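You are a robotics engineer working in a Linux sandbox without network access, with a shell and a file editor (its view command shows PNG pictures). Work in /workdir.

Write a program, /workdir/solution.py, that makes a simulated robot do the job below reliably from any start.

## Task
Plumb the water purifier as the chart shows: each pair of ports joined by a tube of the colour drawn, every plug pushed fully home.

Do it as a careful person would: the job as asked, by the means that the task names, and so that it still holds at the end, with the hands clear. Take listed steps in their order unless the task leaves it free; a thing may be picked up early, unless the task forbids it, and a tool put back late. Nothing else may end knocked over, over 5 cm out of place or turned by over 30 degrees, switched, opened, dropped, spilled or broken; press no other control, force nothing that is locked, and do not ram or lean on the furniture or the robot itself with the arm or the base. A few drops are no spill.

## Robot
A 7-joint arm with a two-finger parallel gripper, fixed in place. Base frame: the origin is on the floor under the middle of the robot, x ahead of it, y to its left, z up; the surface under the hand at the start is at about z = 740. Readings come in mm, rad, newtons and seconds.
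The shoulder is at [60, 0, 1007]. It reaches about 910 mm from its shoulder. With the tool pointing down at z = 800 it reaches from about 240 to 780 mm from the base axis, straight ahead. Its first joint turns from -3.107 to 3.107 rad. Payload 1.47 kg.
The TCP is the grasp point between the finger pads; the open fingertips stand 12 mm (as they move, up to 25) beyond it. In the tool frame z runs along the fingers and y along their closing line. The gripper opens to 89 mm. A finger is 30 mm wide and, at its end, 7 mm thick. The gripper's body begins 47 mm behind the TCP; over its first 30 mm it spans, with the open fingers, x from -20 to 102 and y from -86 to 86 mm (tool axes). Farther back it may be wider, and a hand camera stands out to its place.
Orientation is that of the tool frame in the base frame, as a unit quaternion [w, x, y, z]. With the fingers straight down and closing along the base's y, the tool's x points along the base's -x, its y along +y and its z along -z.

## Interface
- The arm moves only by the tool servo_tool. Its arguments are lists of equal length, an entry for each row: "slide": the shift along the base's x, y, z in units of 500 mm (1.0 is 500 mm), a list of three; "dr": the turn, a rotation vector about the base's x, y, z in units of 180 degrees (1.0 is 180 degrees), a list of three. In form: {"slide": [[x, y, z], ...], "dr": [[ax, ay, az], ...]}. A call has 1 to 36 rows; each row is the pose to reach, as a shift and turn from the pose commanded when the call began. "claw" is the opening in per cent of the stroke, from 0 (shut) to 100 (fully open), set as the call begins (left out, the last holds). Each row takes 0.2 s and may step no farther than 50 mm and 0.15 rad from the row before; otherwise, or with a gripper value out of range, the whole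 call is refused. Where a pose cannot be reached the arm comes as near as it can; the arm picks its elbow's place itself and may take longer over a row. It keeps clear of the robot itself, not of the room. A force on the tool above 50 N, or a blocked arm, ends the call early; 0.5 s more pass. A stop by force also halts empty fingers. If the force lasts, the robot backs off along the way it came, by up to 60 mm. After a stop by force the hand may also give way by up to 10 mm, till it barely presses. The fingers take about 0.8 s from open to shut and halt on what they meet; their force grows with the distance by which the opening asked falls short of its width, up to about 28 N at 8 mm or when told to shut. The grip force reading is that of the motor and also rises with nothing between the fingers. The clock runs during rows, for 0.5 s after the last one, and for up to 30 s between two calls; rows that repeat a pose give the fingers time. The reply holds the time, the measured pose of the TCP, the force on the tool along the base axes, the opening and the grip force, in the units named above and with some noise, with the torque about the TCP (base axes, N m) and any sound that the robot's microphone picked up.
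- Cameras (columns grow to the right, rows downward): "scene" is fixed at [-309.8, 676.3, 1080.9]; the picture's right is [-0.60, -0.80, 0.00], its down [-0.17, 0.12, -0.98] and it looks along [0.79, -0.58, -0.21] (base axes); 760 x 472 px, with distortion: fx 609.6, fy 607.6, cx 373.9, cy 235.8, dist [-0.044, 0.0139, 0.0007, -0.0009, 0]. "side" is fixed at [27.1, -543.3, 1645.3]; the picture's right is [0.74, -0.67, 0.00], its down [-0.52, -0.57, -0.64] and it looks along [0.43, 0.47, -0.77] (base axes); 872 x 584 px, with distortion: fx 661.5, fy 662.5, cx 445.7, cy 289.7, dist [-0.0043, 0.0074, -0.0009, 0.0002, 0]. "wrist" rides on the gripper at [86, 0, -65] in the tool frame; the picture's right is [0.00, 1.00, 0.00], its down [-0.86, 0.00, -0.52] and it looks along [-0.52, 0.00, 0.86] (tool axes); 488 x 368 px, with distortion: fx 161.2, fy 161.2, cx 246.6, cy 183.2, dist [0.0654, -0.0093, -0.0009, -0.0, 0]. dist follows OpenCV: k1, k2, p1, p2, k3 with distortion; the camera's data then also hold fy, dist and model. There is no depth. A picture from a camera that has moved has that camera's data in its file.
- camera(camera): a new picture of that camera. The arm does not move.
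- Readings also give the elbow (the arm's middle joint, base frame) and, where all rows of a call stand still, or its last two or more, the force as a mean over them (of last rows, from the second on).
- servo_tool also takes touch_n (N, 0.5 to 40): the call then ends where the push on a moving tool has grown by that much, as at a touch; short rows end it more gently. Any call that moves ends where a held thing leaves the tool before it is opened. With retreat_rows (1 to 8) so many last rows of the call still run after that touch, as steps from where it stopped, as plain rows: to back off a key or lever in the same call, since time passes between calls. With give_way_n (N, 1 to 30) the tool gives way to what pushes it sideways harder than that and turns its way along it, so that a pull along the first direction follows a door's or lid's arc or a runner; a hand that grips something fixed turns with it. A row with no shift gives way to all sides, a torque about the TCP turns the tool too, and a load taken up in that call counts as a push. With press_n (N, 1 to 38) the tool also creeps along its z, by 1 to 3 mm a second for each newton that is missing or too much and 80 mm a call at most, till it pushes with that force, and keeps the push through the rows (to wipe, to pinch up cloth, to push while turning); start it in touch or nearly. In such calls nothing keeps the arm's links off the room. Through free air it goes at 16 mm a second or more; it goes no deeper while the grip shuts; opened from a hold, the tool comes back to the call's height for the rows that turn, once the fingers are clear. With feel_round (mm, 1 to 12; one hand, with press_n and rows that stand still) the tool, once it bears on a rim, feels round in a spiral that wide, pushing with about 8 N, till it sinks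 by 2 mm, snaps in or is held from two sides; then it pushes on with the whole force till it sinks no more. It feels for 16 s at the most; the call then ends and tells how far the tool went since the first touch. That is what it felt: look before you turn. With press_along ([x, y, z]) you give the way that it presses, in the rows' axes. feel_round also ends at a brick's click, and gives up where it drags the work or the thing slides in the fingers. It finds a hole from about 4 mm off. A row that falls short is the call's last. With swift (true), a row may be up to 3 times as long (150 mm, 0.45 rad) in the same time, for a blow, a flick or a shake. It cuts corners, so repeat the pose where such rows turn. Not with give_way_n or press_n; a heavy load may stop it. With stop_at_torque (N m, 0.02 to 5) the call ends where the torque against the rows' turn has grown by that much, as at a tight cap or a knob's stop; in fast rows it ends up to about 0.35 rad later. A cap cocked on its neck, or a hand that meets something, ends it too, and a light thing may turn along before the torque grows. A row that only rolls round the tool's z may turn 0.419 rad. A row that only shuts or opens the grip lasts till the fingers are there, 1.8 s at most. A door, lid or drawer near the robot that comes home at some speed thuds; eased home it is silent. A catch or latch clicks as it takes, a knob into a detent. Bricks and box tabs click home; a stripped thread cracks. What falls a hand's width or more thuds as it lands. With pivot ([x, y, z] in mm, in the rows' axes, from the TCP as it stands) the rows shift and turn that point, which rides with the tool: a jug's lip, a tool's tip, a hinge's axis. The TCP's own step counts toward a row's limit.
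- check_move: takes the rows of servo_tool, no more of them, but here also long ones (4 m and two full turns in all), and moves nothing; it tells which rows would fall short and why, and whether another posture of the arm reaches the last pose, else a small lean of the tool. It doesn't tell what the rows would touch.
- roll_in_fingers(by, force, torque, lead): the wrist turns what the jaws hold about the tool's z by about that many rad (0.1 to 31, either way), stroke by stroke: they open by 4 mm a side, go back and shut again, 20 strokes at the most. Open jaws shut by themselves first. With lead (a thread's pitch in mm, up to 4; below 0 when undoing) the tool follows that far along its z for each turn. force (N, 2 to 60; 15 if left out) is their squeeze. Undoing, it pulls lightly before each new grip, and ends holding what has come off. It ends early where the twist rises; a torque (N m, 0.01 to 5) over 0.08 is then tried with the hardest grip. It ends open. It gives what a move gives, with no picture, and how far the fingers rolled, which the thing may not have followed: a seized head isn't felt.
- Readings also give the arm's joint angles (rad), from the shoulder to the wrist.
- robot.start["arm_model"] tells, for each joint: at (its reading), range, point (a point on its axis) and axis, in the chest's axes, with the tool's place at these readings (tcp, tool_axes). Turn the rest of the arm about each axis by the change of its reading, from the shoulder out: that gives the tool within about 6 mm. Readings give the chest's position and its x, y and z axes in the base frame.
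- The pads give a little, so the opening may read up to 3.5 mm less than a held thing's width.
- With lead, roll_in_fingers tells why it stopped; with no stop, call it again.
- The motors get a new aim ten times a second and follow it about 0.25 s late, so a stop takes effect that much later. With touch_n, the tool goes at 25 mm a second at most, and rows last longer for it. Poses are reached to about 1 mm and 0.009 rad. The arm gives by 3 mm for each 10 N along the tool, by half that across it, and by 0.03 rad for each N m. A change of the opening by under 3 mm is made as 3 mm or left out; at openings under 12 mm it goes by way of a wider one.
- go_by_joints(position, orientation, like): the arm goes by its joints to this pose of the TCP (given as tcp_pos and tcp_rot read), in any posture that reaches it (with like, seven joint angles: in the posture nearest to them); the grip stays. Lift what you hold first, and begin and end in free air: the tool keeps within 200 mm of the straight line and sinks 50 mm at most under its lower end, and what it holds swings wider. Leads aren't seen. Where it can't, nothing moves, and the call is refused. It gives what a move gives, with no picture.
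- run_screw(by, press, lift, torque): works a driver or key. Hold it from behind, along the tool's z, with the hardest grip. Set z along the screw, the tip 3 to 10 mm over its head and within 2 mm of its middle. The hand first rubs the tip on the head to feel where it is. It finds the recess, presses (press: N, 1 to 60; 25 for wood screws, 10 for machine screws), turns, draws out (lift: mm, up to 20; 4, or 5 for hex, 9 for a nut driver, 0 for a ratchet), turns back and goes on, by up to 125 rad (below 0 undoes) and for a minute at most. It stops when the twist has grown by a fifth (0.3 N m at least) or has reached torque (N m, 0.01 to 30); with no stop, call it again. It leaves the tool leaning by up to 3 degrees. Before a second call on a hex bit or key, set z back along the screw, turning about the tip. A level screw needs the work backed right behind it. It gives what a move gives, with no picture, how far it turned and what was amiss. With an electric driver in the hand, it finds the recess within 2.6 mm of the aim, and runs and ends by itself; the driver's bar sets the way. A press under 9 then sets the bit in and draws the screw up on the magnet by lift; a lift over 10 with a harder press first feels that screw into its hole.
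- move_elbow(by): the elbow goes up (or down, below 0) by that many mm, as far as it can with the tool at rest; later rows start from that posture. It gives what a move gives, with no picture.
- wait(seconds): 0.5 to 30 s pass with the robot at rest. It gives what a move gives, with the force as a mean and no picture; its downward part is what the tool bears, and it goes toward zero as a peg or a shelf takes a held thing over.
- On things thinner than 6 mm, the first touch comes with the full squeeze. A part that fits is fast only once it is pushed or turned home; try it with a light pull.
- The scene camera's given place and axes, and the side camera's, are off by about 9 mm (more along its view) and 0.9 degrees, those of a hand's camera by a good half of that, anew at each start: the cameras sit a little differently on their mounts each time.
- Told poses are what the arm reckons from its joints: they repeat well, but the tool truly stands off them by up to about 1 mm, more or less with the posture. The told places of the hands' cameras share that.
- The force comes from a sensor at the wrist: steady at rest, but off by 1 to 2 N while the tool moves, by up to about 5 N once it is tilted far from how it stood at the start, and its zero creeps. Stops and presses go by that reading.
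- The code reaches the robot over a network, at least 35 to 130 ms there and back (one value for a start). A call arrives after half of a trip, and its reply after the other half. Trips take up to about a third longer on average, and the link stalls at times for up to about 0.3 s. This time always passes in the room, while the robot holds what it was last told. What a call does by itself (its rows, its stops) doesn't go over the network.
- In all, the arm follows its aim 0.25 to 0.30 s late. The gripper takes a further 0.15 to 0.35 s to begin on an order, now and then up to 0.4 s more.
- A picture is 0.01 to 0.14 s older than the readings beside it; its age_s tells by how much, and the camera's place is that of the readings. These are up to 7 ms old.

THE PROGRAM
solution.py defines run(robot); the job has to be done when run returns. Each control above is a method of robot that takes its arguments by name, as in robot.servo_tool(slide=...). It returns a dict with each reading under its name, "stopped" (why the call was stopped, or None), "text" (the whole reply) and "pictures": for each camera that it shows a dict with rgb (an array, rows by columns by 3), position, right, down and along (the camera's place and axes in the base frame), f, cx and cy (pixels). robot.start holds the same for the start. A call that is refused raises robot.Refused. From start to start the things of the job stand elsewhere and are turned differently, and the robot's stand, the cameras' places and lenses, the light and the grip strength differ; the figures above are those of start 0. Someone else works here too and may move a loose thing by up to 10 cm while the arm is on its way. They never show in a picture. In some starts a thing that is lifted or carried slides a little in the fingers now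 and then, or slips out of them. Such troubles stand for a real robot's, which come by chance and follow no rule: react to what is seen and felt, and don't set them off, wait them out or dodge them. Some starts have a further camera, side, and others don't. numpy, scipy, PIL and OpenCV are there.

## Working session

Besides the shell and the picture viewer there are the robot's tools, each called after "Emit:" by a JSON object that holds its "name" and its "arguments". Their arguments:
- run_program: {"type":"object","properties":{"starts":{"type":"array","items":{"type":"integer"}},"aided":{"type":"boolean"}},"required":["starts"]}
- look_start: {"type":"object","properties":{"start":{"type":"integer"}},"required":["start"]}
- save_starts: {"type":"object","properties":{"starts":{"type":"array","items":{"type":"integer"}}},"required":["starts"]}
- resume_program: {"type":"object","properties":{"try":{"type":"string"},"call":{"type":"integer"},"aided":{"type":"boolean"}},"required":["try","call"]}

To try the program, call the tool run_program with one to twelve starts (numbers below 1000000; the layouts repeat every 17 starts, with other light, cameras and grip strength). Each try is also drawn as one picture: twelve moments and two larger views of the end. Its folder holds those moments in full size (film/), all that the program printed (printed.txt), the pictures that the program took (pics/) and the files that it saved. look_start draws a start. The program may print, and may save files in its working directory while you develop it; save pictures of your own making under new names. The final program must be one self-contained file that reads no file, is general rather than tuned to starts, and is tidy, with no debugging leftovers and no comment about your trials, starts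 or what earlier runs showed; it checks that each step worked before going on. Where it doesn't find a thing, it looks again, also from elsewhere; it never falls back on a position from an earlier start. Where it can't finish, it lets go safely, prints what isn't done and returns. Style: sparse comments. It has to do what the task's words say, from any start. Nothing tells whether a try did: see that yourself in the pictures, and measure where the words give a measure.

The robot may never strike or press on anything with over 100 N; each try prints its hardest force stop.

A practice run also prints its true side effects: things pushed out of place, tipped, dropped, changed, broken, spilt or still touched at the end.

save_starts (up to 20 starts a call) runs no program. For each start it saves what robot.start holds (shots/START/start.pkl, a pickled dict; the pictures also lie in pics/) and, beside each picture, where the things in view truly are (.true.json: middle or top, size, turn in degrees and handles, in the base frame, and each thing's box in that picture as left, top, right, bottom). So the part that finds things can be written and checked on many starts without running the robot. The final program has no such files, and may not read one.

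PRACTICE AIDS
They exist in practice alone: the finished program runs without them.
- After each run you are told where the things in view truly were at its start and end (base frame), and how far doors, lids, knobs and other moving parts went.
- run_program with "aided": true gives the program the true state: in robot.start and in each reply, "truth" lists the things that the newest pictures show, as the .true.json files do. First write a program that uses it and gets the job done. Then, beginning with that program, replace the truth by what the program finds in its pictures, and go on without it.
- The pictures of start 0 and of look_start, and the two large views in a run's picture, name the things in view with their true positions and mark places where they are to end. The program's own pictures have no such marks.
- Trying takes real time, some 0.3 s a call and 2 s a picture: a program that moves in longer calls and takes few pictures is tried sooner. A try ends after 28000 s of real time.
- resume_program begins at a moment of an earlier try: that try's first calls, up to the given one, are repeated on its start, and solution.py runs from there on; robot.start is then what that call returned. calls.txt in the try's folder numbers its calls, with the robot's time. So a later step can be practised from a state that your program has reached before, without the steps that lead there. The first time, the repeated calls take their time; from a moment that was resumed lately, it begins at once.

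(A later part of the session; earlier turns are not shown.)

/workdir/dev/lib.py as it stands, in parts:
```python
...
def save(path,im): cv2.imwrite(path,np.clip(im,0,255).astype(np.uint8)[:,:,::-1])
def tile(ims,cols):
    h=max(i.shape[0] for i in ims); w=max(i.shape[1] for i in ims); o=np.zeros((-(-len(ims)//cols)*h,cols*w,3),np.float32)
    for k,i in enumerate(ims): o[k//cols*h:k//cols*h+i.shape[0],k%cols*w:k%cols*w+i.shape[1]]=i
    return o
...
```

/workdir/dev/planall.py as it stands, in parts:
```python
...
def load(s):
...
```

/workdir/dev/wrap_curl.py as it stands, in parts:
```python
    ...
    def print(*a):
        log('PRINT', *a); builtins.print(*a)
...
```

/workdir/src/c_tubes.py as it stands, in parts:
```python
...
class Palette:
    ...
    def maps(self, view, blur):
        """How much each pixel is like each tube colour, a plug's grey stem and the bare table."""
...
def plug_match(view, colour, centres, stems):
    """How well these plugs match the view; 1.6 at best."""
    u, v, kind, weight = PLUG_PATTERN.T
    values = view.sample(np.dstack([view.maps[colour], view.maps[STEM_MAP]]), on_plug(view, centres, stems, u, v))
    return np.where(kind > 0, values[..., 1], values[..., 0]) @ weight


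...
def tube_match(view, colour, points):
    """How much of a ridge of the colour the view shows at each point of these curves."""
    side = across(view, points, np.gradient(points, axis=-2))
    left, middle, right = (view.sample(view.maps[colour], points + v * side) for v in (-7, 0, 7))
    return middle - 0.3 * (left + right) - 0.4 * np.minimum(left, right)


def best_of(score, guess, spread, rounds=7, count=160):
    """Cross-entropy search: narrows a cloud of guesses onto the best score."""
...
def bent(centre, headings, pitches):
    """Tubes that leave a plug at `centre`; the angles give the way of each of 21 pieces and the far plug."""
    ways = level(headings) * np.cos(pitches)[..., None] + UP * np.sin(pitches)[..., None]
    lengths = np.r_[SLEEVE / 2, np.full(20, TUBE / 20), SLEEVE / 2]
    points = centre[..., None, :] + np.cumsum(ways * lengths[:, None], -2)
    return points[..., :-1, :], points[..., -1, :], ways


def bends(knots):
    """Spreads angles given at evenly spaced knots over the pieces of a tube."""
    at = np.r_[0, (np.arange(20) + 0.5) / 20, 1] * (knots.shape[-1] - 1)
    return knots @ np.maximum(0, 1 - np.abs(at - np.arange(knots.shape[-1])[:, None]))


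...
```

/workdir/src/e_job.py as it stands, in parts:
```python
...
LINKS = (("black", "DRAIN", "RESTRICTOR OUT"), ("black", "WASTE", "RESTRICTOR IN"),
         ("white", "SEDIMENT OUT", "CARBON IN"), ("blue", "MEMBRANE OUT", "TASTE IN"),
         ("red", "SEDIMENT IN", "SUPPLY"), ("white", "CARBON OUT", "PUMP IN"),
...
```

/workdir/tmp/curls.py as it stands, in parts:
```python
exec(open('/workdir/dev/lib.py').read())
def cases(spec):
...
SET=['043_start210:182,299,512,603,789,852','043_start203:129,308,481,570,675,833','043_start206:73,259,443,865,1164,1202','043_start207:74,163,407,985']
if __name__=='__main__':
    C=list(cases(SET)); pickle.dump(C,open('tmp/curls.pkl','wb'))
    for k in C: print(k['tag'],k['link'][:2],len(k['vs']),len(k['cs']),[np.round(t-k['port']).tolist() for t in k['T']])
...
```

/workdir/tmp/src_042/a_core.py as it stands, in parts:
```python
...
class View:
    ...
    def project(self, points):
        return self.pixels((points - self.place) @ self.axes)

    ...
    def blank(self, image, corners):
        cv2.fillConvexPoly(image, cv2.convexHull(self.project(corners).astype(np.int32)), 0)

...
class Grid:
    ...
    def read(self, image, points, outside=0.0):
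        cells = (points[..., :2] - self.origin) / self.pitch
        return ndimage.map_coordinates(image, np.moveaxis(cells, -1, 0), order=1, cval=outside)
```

View /workdir/tmp/o.png

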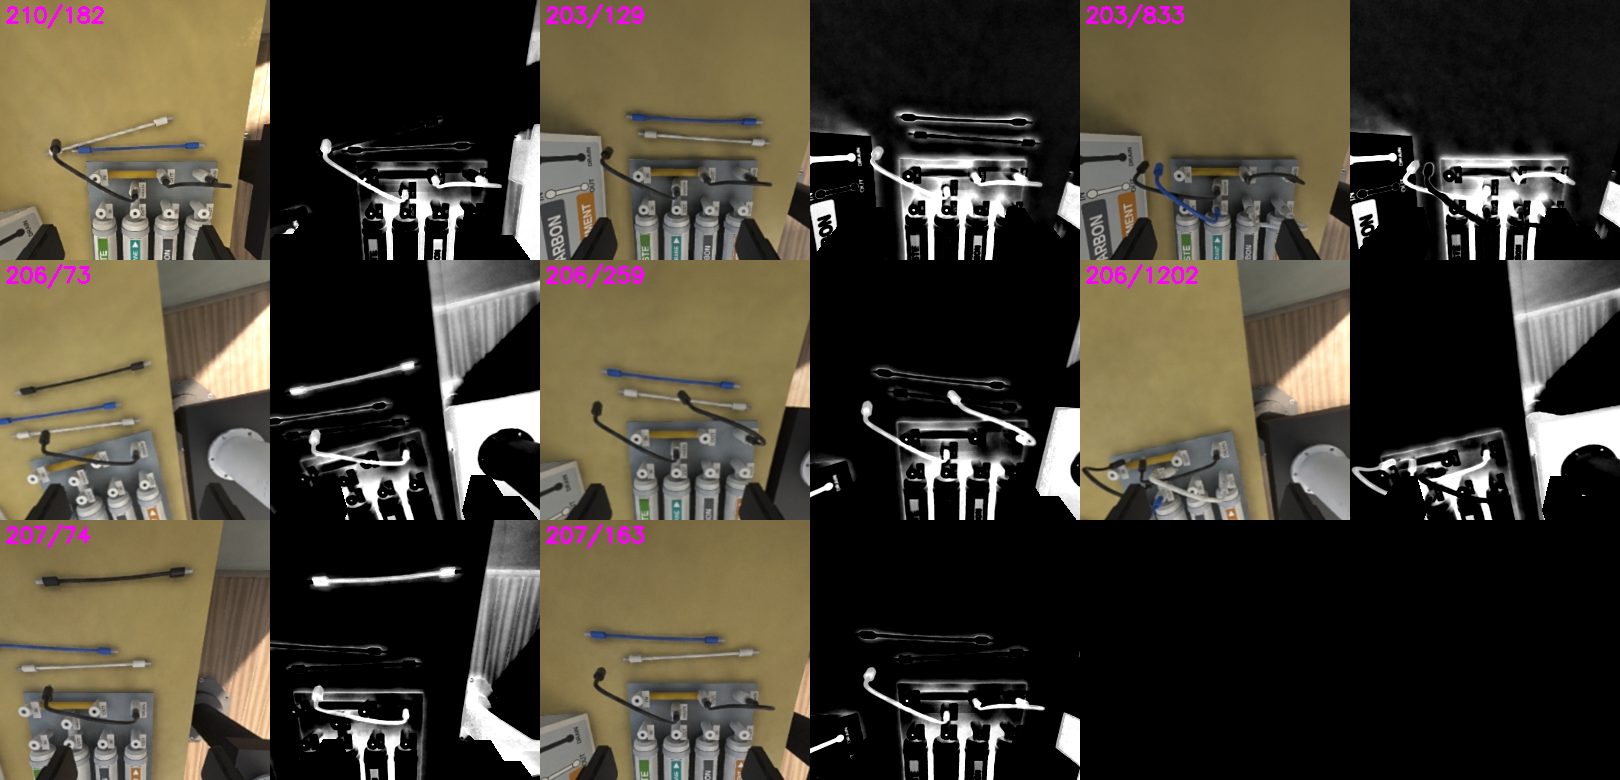

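```bash
cd /workdir && cat > tmp/cf.py <<'E'
exec(open('/workdir/dev/lib.py').read())
import time
C=pickle.load(open('tmp/curls.pkl','rb'))
def fit(views, colour, port, pw, twists, tw):
    droop = 90 * DEG - 110 * DEG * (1 - np.linspace(1, 0, 6) ** 1.8)
    curl = 90 * DEG - 175 * DEG * (1 - np.linspace(1, 0, 6) ** 1.2) - droop
    def shape(x):
        headings = x[:, :1] + bends(np.c_[np.zeros(len(x)), x[:, 2:4]])
        pitches = bends(droop + x[:, 1:2] * curl) + bends(np.c_[np.zeros(len(x)), x[:, 4:]])
        curve, far, ways = bent(np.tile(port + UP * SLEEVE / 2, (len(x), 1)), headings, pitches)
        return curve, far, ways[:, -1]
    def score(x):
        curve, far, stem = shape(x)
        prior = (x[:, 2:] ** 2) @ [0.5, 0.3, 1, 1, 0.5] + (x[:, 6] - x[:, 5]) ** 2
        prior += 0.2 * np.abs(x[:, 1]) + 3 * (x[:, 1] - np.clip(x[:, 1], 0, 1.1)) ** 2
        return np.mean([2 * tube_match(view, colour, curve[:, 3:]).mean(1) + plug_match(view, colour, far, stem) for view in views], 0) - prior*pw
    sides, curls = np.arange(0, 360, 2) * DEG, np.arange(-0.15, 1.3, 0.15)
    starts=[]
    for t in twists:
        X=np.array([[[s,c,tw*t,t,0,0,0] for s in sides] for c in curls]); scan=np.array([score(x) for x in X])
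        peaks = np.argwhere(scan == ndimage.maximum_filter(scan, (5, 15), mode=("nearest", "wrap")))
        peaks = {tuple(p) for p in peaks[np.argsort(-scan[tuple(peaks.T)])[:3]]} | {(i, np.argmax(scan[i])) for i in (4, 7)}
        starts+=[X[p] for p in peaks]
    spread = np.array([0.08, 0.1, 0.15, 0.25, 0.1, 0.1, 0.12])
    x, value = max((best_of(score, g, spread, rounds=10, count=320) for g in starts), key=lambda fit: fit[1])
    x, value = best_of(score, x, spread, rounds=14, count=500)
    curve, far, stem = (part[0] for part in shape(x[None]))
    return far, stem, value, x, curve
if __name__=='__main__':
  ims=[]
  for k in C[int(sys.argv[1])::2]:
    for v in k['vs']:
        for c in (1,3): v.blank(v.maps[c],k['room'].cartridges)
    t0=time.time(); far,stem,val,x,curve=fit(k['vs'],k['c'],k['port'],.15,(-1.2,0,1.2),.15)
    print(k['tag'],k['link'][1],'%.2f'%val,np.round(far-k['port']),np.round(stem,2),'x',np.round(x,1),'err',[round(float(np.linalg.norm(t-far-7.5*stem)),1) for t in k['T']],'%.0fs'%(time.time()-t0),flush=True)
    if k['c']==3 or k['link'][1]=='SEDIMENT OUT' and k['tag'][:3]=='210':
        for v in k['vs'][:1]+k['vs'][-2:-1]:
            u=v.project(curve[12]).astype(int); im=cv2.resize(np.pad(v.rgb,((70,70),(70,70),(0,0)))[u[1]:u[1]+140,u[0]:u[0]+140],None,fx=2,fy=2,interpolation=cv2.INTER_CUBIC)
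            for P,col in ((curve,(0,255,0)),(np.array([far-13*stem,far+28*stem]),(255,0,255))): cv2.polylines(im,[((v.project(P)-u+70.5)*2).astype(np.int32)],False,col,1)
            cv2.putText(im,k['tag'],(5,22),0,.6,(255,0,255),2); ims.append(im)
  pickle.dump(ims,open(f'tmp/ims{sys.argv[1]}.pkl','wb'))
E
export OMP_NUM_THREADS=1; python tmp/cf.py 0 > tmp/a.txt & python tmp/cf.py 1 > tmp/b.txt; wait; cat tmp/a.txt tmp/b.txt | sed 's/  */ /g'; python - <<'E'
exec(open('/workdir/dev/lib.py').read())
save('tmp/o.png',tile(sum((pickle.load(open(f'tmp/ims{i}.pkl','rb')) for i in (0,1)),[]),6))
E
```

```text
210/182 WASTE 1.89 [117. -93. 49.] [ 0.35 -0.25 -0.9 ] x [ 5.1 0.6 0.6 0.6 0.2 0.2 -0.1] err [] 2s
210/512 CARBON OUT 1.48 [-29. 141. 41.] [-0.08 0.41 -0.91] x [ 1.6 0.6 0.2 0.1 0.3 0. -0.2] err [2.0] 2s
210/789 SEDIMENT IN 2.29 [-27. 140. 39.] [-0.07 0.39 -0.92] x [ 1.7 0.6 0.1 0.1 0.3 0. -0.2] err [2.3] 3s
203/129 WASTE 1.53 [113. -71. 57.] [ 0.19 -0.1 -0.98] x [ 5.3 0.7 0.5 0.5 0.5 0.4 -0.2] err [] 2s
203/481 SEDIMENT OUT 1.57 [ 100. -107. 67.] [ 0.38 -0.26 -0.89] x [ 4.8 0.5 0.7 0.9 0.3 0.3 -0.2] err [1.1] 3s
203/675 MEMBRANE IN 1.85 [-13. 143. 38.] [-0.02 0.38 -0.92] x [ 1.7 0.6 -0.1 -0.1 0.3 0. -0.2] err [3.2] 2s
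206/73 DRAIN 1.31 [133. -72. 50.] [ 0.45 -0.29 -0.84] x [ 5.2 0.4 0.8 0.5 0.3 0.1 -0.2] err [] 2s
206/443 SEDIMENT OUT 1.38 [114. -84. 67.] [ 0.48 -0.29 -0.83] x [ 5.3 0.4 0.4 0.5 0.5 0.1 -0.2] err [1.7] 2s
206/1164 MEMBRANE IN 1.81 [ 0. 143. 35.] [ 0.01 0.39 -0.92] x [ 1.6 0.7 -0. -0. 0.3 0. -0.1] err [2.4] 3s
207/74 DRAIN 1.47 [140. -47. 49.] [ 0.49 -0.19 -0.85] x [ 5.4 0.4 0.7 0.5 0.3 0. -0.2] err [] 2s
207/407 SEDIMENT OUT 1.56 [ 100. -108. 68.] [ 0.37 -0.29 -0.88] x [ 4.8 0.5 0.8 0.9 0.3 0.4 -0.2] err [0.5] 2s
210/299 SEDIMENT OUT 0.84 [122. -39. -11.] [ 0.34 -0.13 -0.93] x [ 6.2 0.6 -0.3 -0.3 0. -0.6 -0.1] err [62.9] 3s
210/603 MEMBRANE IN 1.67 [-10. 143. 38.] [-0.05 0.4 -0.91] x [ 1.6 0.6 0.1 0.1 0.3 -0. -0.2] err [3.8] 3s
210/852 SEDIMENT OUT 0.86 [121. -60. -12.] [ 0.35 -0.08 -0.93] x [ 5.5 0.7 0.3 0.5 -0.1 -0.4 -0.1] err [65.8] 2s
203/308 MEMBRANE OUT 1.95 [110. -78. 57.] [ 0.25 -0.1 -0.96] x [ 5. 0.7 0.7 0.9 0.4 0.3 -0.2] err [3.1] 3s
203/570 CARBON OUT 1.33 [-45. 143. 48.] [-0.11 0.53 -0.84] x [ 1.7 0.4 0.3 0.1 0.3 0. -0.1] err [12.5] 2s
203/833 WASTE 1.09 [-139. -38. 9.] [ 0. 0. -1.] x [ 3.4 1. 0. -0.3 -0.1 0.3 -0.1] err [] 2s
206/259 WASTE 1.77 [127. -77. 49.] [ 0.37 -0.2 -0.91] x [ 5.2 0.6 0.6 0.5 0.3 0.2 -0.1] err [] 2s
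206/865 CARBON OUT 1.51 [-33. 139. 40.] [-0.1 0.41 -0.9 ] x [ 1.7 0.6 0.1 0.1 0.3 0. -0.1] err [1.8] 3s
206/1202 DRAIN 1.18 [150. -13. -3.] [ 0.46 -0.18 -0.87] x [-0.1 0.5 0.1 -0.3 -0.2 -0.3 -0.1] err [] 2s
207/163 WASTE 1.86 [120. -79. 55.] [ 0.28 -0.17 -0.95] x [ 5.2 0.6 0.5 0.5 0.3 0.3 -0.2] err [] 2s
207/985 CARBON OUT 1.39 [-29. 138. 43.] [-0.08 0.43 -0.9 ] x [ 1.6 0.6 0.3 0.2 0.4 0. -0.1] err [6.5] 2s
```

View /workdir/tmp/o.png

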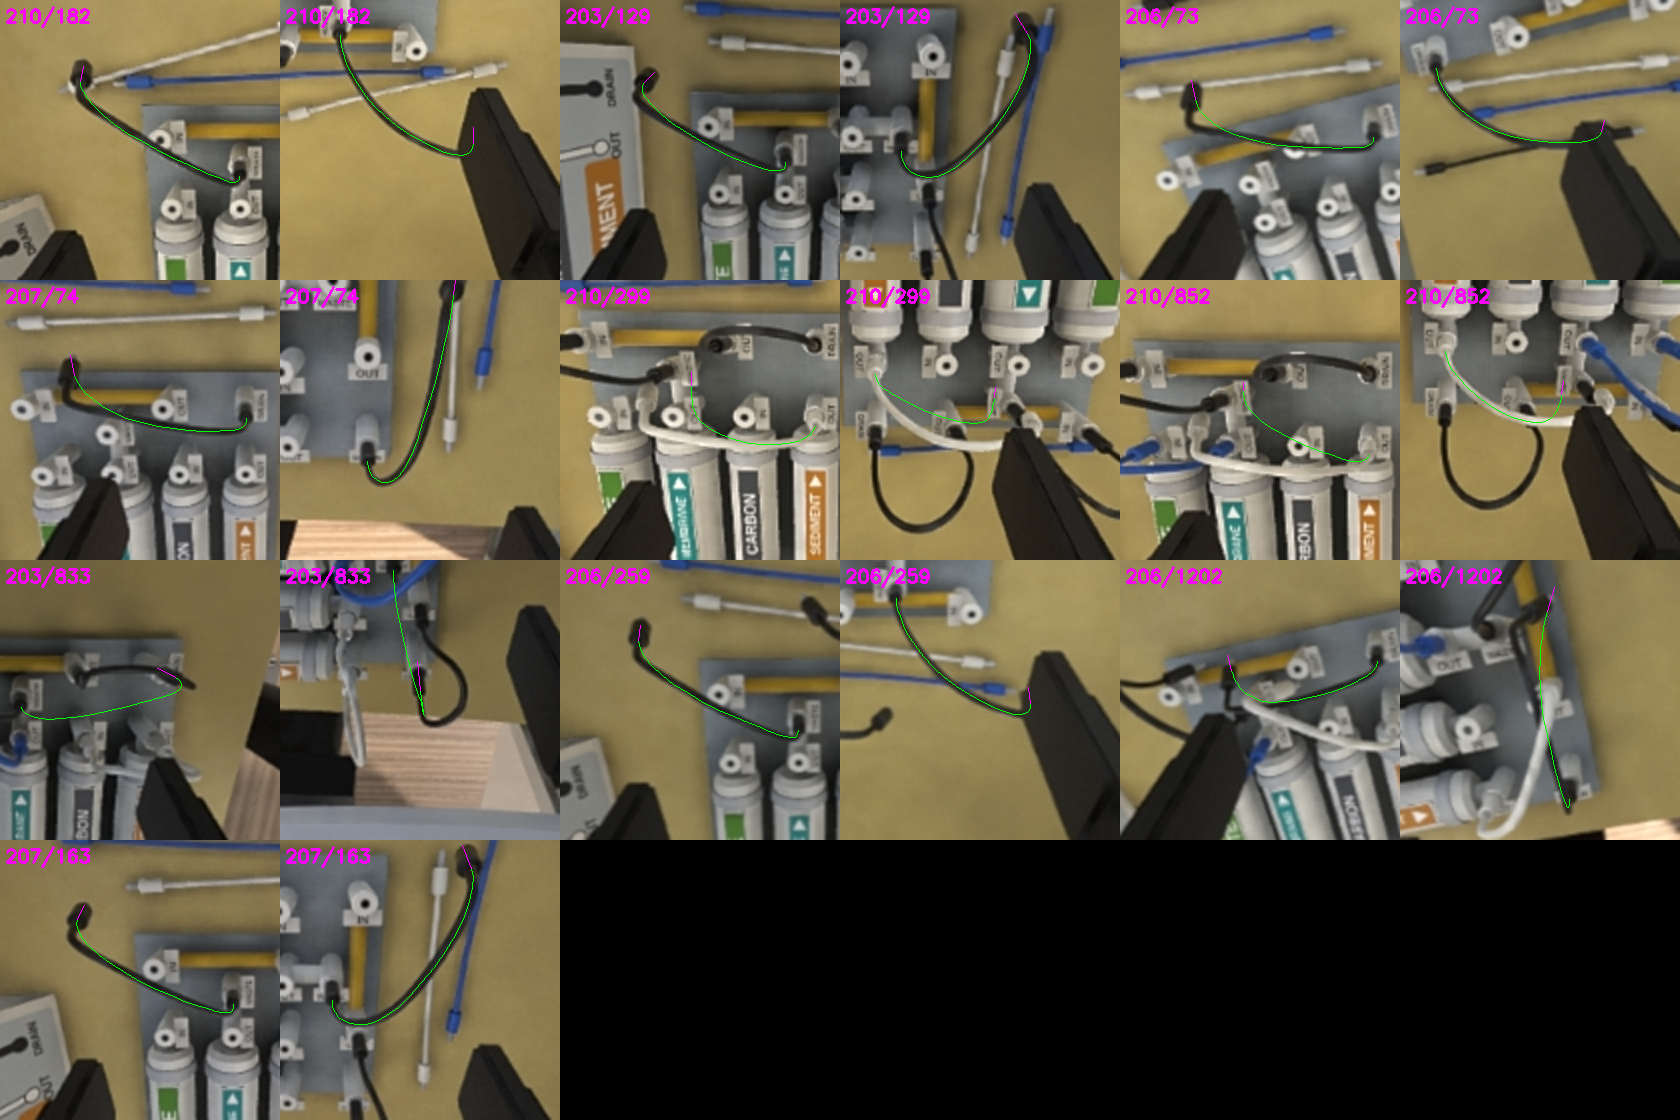

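```bash
cd /workdir && cp tmp/solution_042.py solution.py && md5sum solution.py && wc -l src/*.py && cat dev/build.sh && cat tmp/cf.py
```

```text
40ca6de5a8e68c390bd1bb793c0e1e0d  solution.py
  254 src/a_core.py
  145 src/b_ports.py
  300 src/c_tubes.py
  192 src/d_room.py
  764 src/e_job.py
 1655 total
#!/bin/bash
# usage: dev/build.sh LIMIT  (dev build)   |  dev/build.sh final
cd /workdir
if [ "$1" = final ]; then cat src/*.py > solution.py; else (cat src/*.py dev/dbg.py; echo "LIMIT=${1:-8}"; cat ${2:-dev/wrap.py}) > solution.py; fi
python -m py_compile solution.py && echo built
exec(open('/workdir/dev/lib.py').read())
import time
C=pickle.load(open('tmp/curls.pkl','rb'))
def fit(views, colour, port, pw, twists, tw):
    droop = 90 * DEG - 110 * DEG * (1 - np.linspace(1, 0, 6) ** 1.8)
    curl = 90 * DEG - 175 * DEG * (1 - np.linspace(1, 0, 6) ** 1.2) - droop
    def shape(x):
        headings = x[:, :1] + bends(np.c_[np.zeros(len(x)), x[:, 2:4]])
        pitches = bends(droop + x[:, 1:2] * curl) + bends(np.c_[np.zeros(len(x)), x[:, 4:]])
        curve, far, ways = bent(np.tile(port + UP * SLEEVE / 2, (len(x), 1)), headings, pitches)
        return curve, far, ways[:, -1]
    def score(x):
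        curve, far, stem = shape(x)
        prior = (x[:, 2:] ** 2) @ [0.5, 0.3, 1, 1, 0.5] + (x[:, 6] - x[:, 5]) ** 2
        prior += 0.2 * np.abs(x[:, 1]) + 3 * (x[:, 1] - np.clip(x[:, 1], 0, 1.1)) ** 2
        return np.mean([2 * tube_match(view, colour, curve[:, 3:]).mean(1) + plug_match(view, colour, far, stem) for view in views], 0) - prior*pw
    sides, curls = np.arange(0, 360, 2) * DEG, np.arange(-0.15, 1.3, 0.15)
    starts=[]
    for t in twists:
        X=np.array([[[s,c,tw*t,t,0,0,0] for s in sides] for c in curls]); scan=np.array([score(x) for x in X])
        peaks = np.argwhere(scan == ndimage.maximum_filter(scan, (5, 15), mode=("nearest", "wrap")))
        peaks = {tuple(p) for p in peaks[np.argsort(-scan[tuple(peaks.T)])[:3]]} | {(i, np.argmax(scan[i])) for i in (4, 7)}
        starts+=[X[p] for p in peaks]
    spread = np.array([0.08, 0.1, 0.15, 0.25, 0.1, 0.1, 0.12])
    x, value = max((best_of(score, g, spread, rounds=10, count=320) for g in starts), key=lambda fit: fit[1])
    x, value = best_of(score, x, spread, rounds=14, count=500)
    curve, far, stem = (part[0] for part in shape(x[None]))
    return far, stem, value, x, curve
if __name__=='__main__':
  ims=[]
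  for k in C[int(sys.argv[1])::2]:
    for v in k['vs']:
        for c in (1,3): v.blank(v.maps[c],k['room'].cartridges)
    t0=time.time(); far,stem,val,x,curve=fit(k['vs'],k['c'],k['port'],.15,(-1.2,0,1.2),.15)
    print(k['tag'],k['link'][1],'%.2f'%val,np.round(far-k['port']),np.round(stem,2),'x',np.round(x,1),'err',[round(float(np.linalg.norm(t-far-7.5*stem)),1) for t in k['T']],'%.0fs'%(time.time()-t0),flush=True)
    if k['c']==3 or k['link'][1]=='SEDIMENT OUT' and k['tag'][:3]=='210':
        for v in k['vs'][:1]+k['vs'][-2:-1]:
            u=v.project(curve[12]).astype(int); im=cv2.resize(np.pad(v.rgb,((70,70),(70,70),(0,0)))[u[1]:u[1]+140,u[0]:u[0]+140],None,fx=2,fy=2,interpolation=cv2.INTER_CUBIC)
            for P,col in ((curve,(0,255,0)),(np.array([far-13*stem,far+28*stem]),(255,0,255))): cv2.polylines(im,[((v.project(P)-u+70.5)*2).astype(np.int32)],False,col,1)
            cv2.putText(im,k['tag'],(5,22),0,.6,(255,0,255),2); ims.append(im)
  pickle.dump(ims,open(f'tmp/ims{sys.argv[1]}.pkl','wb'))
```

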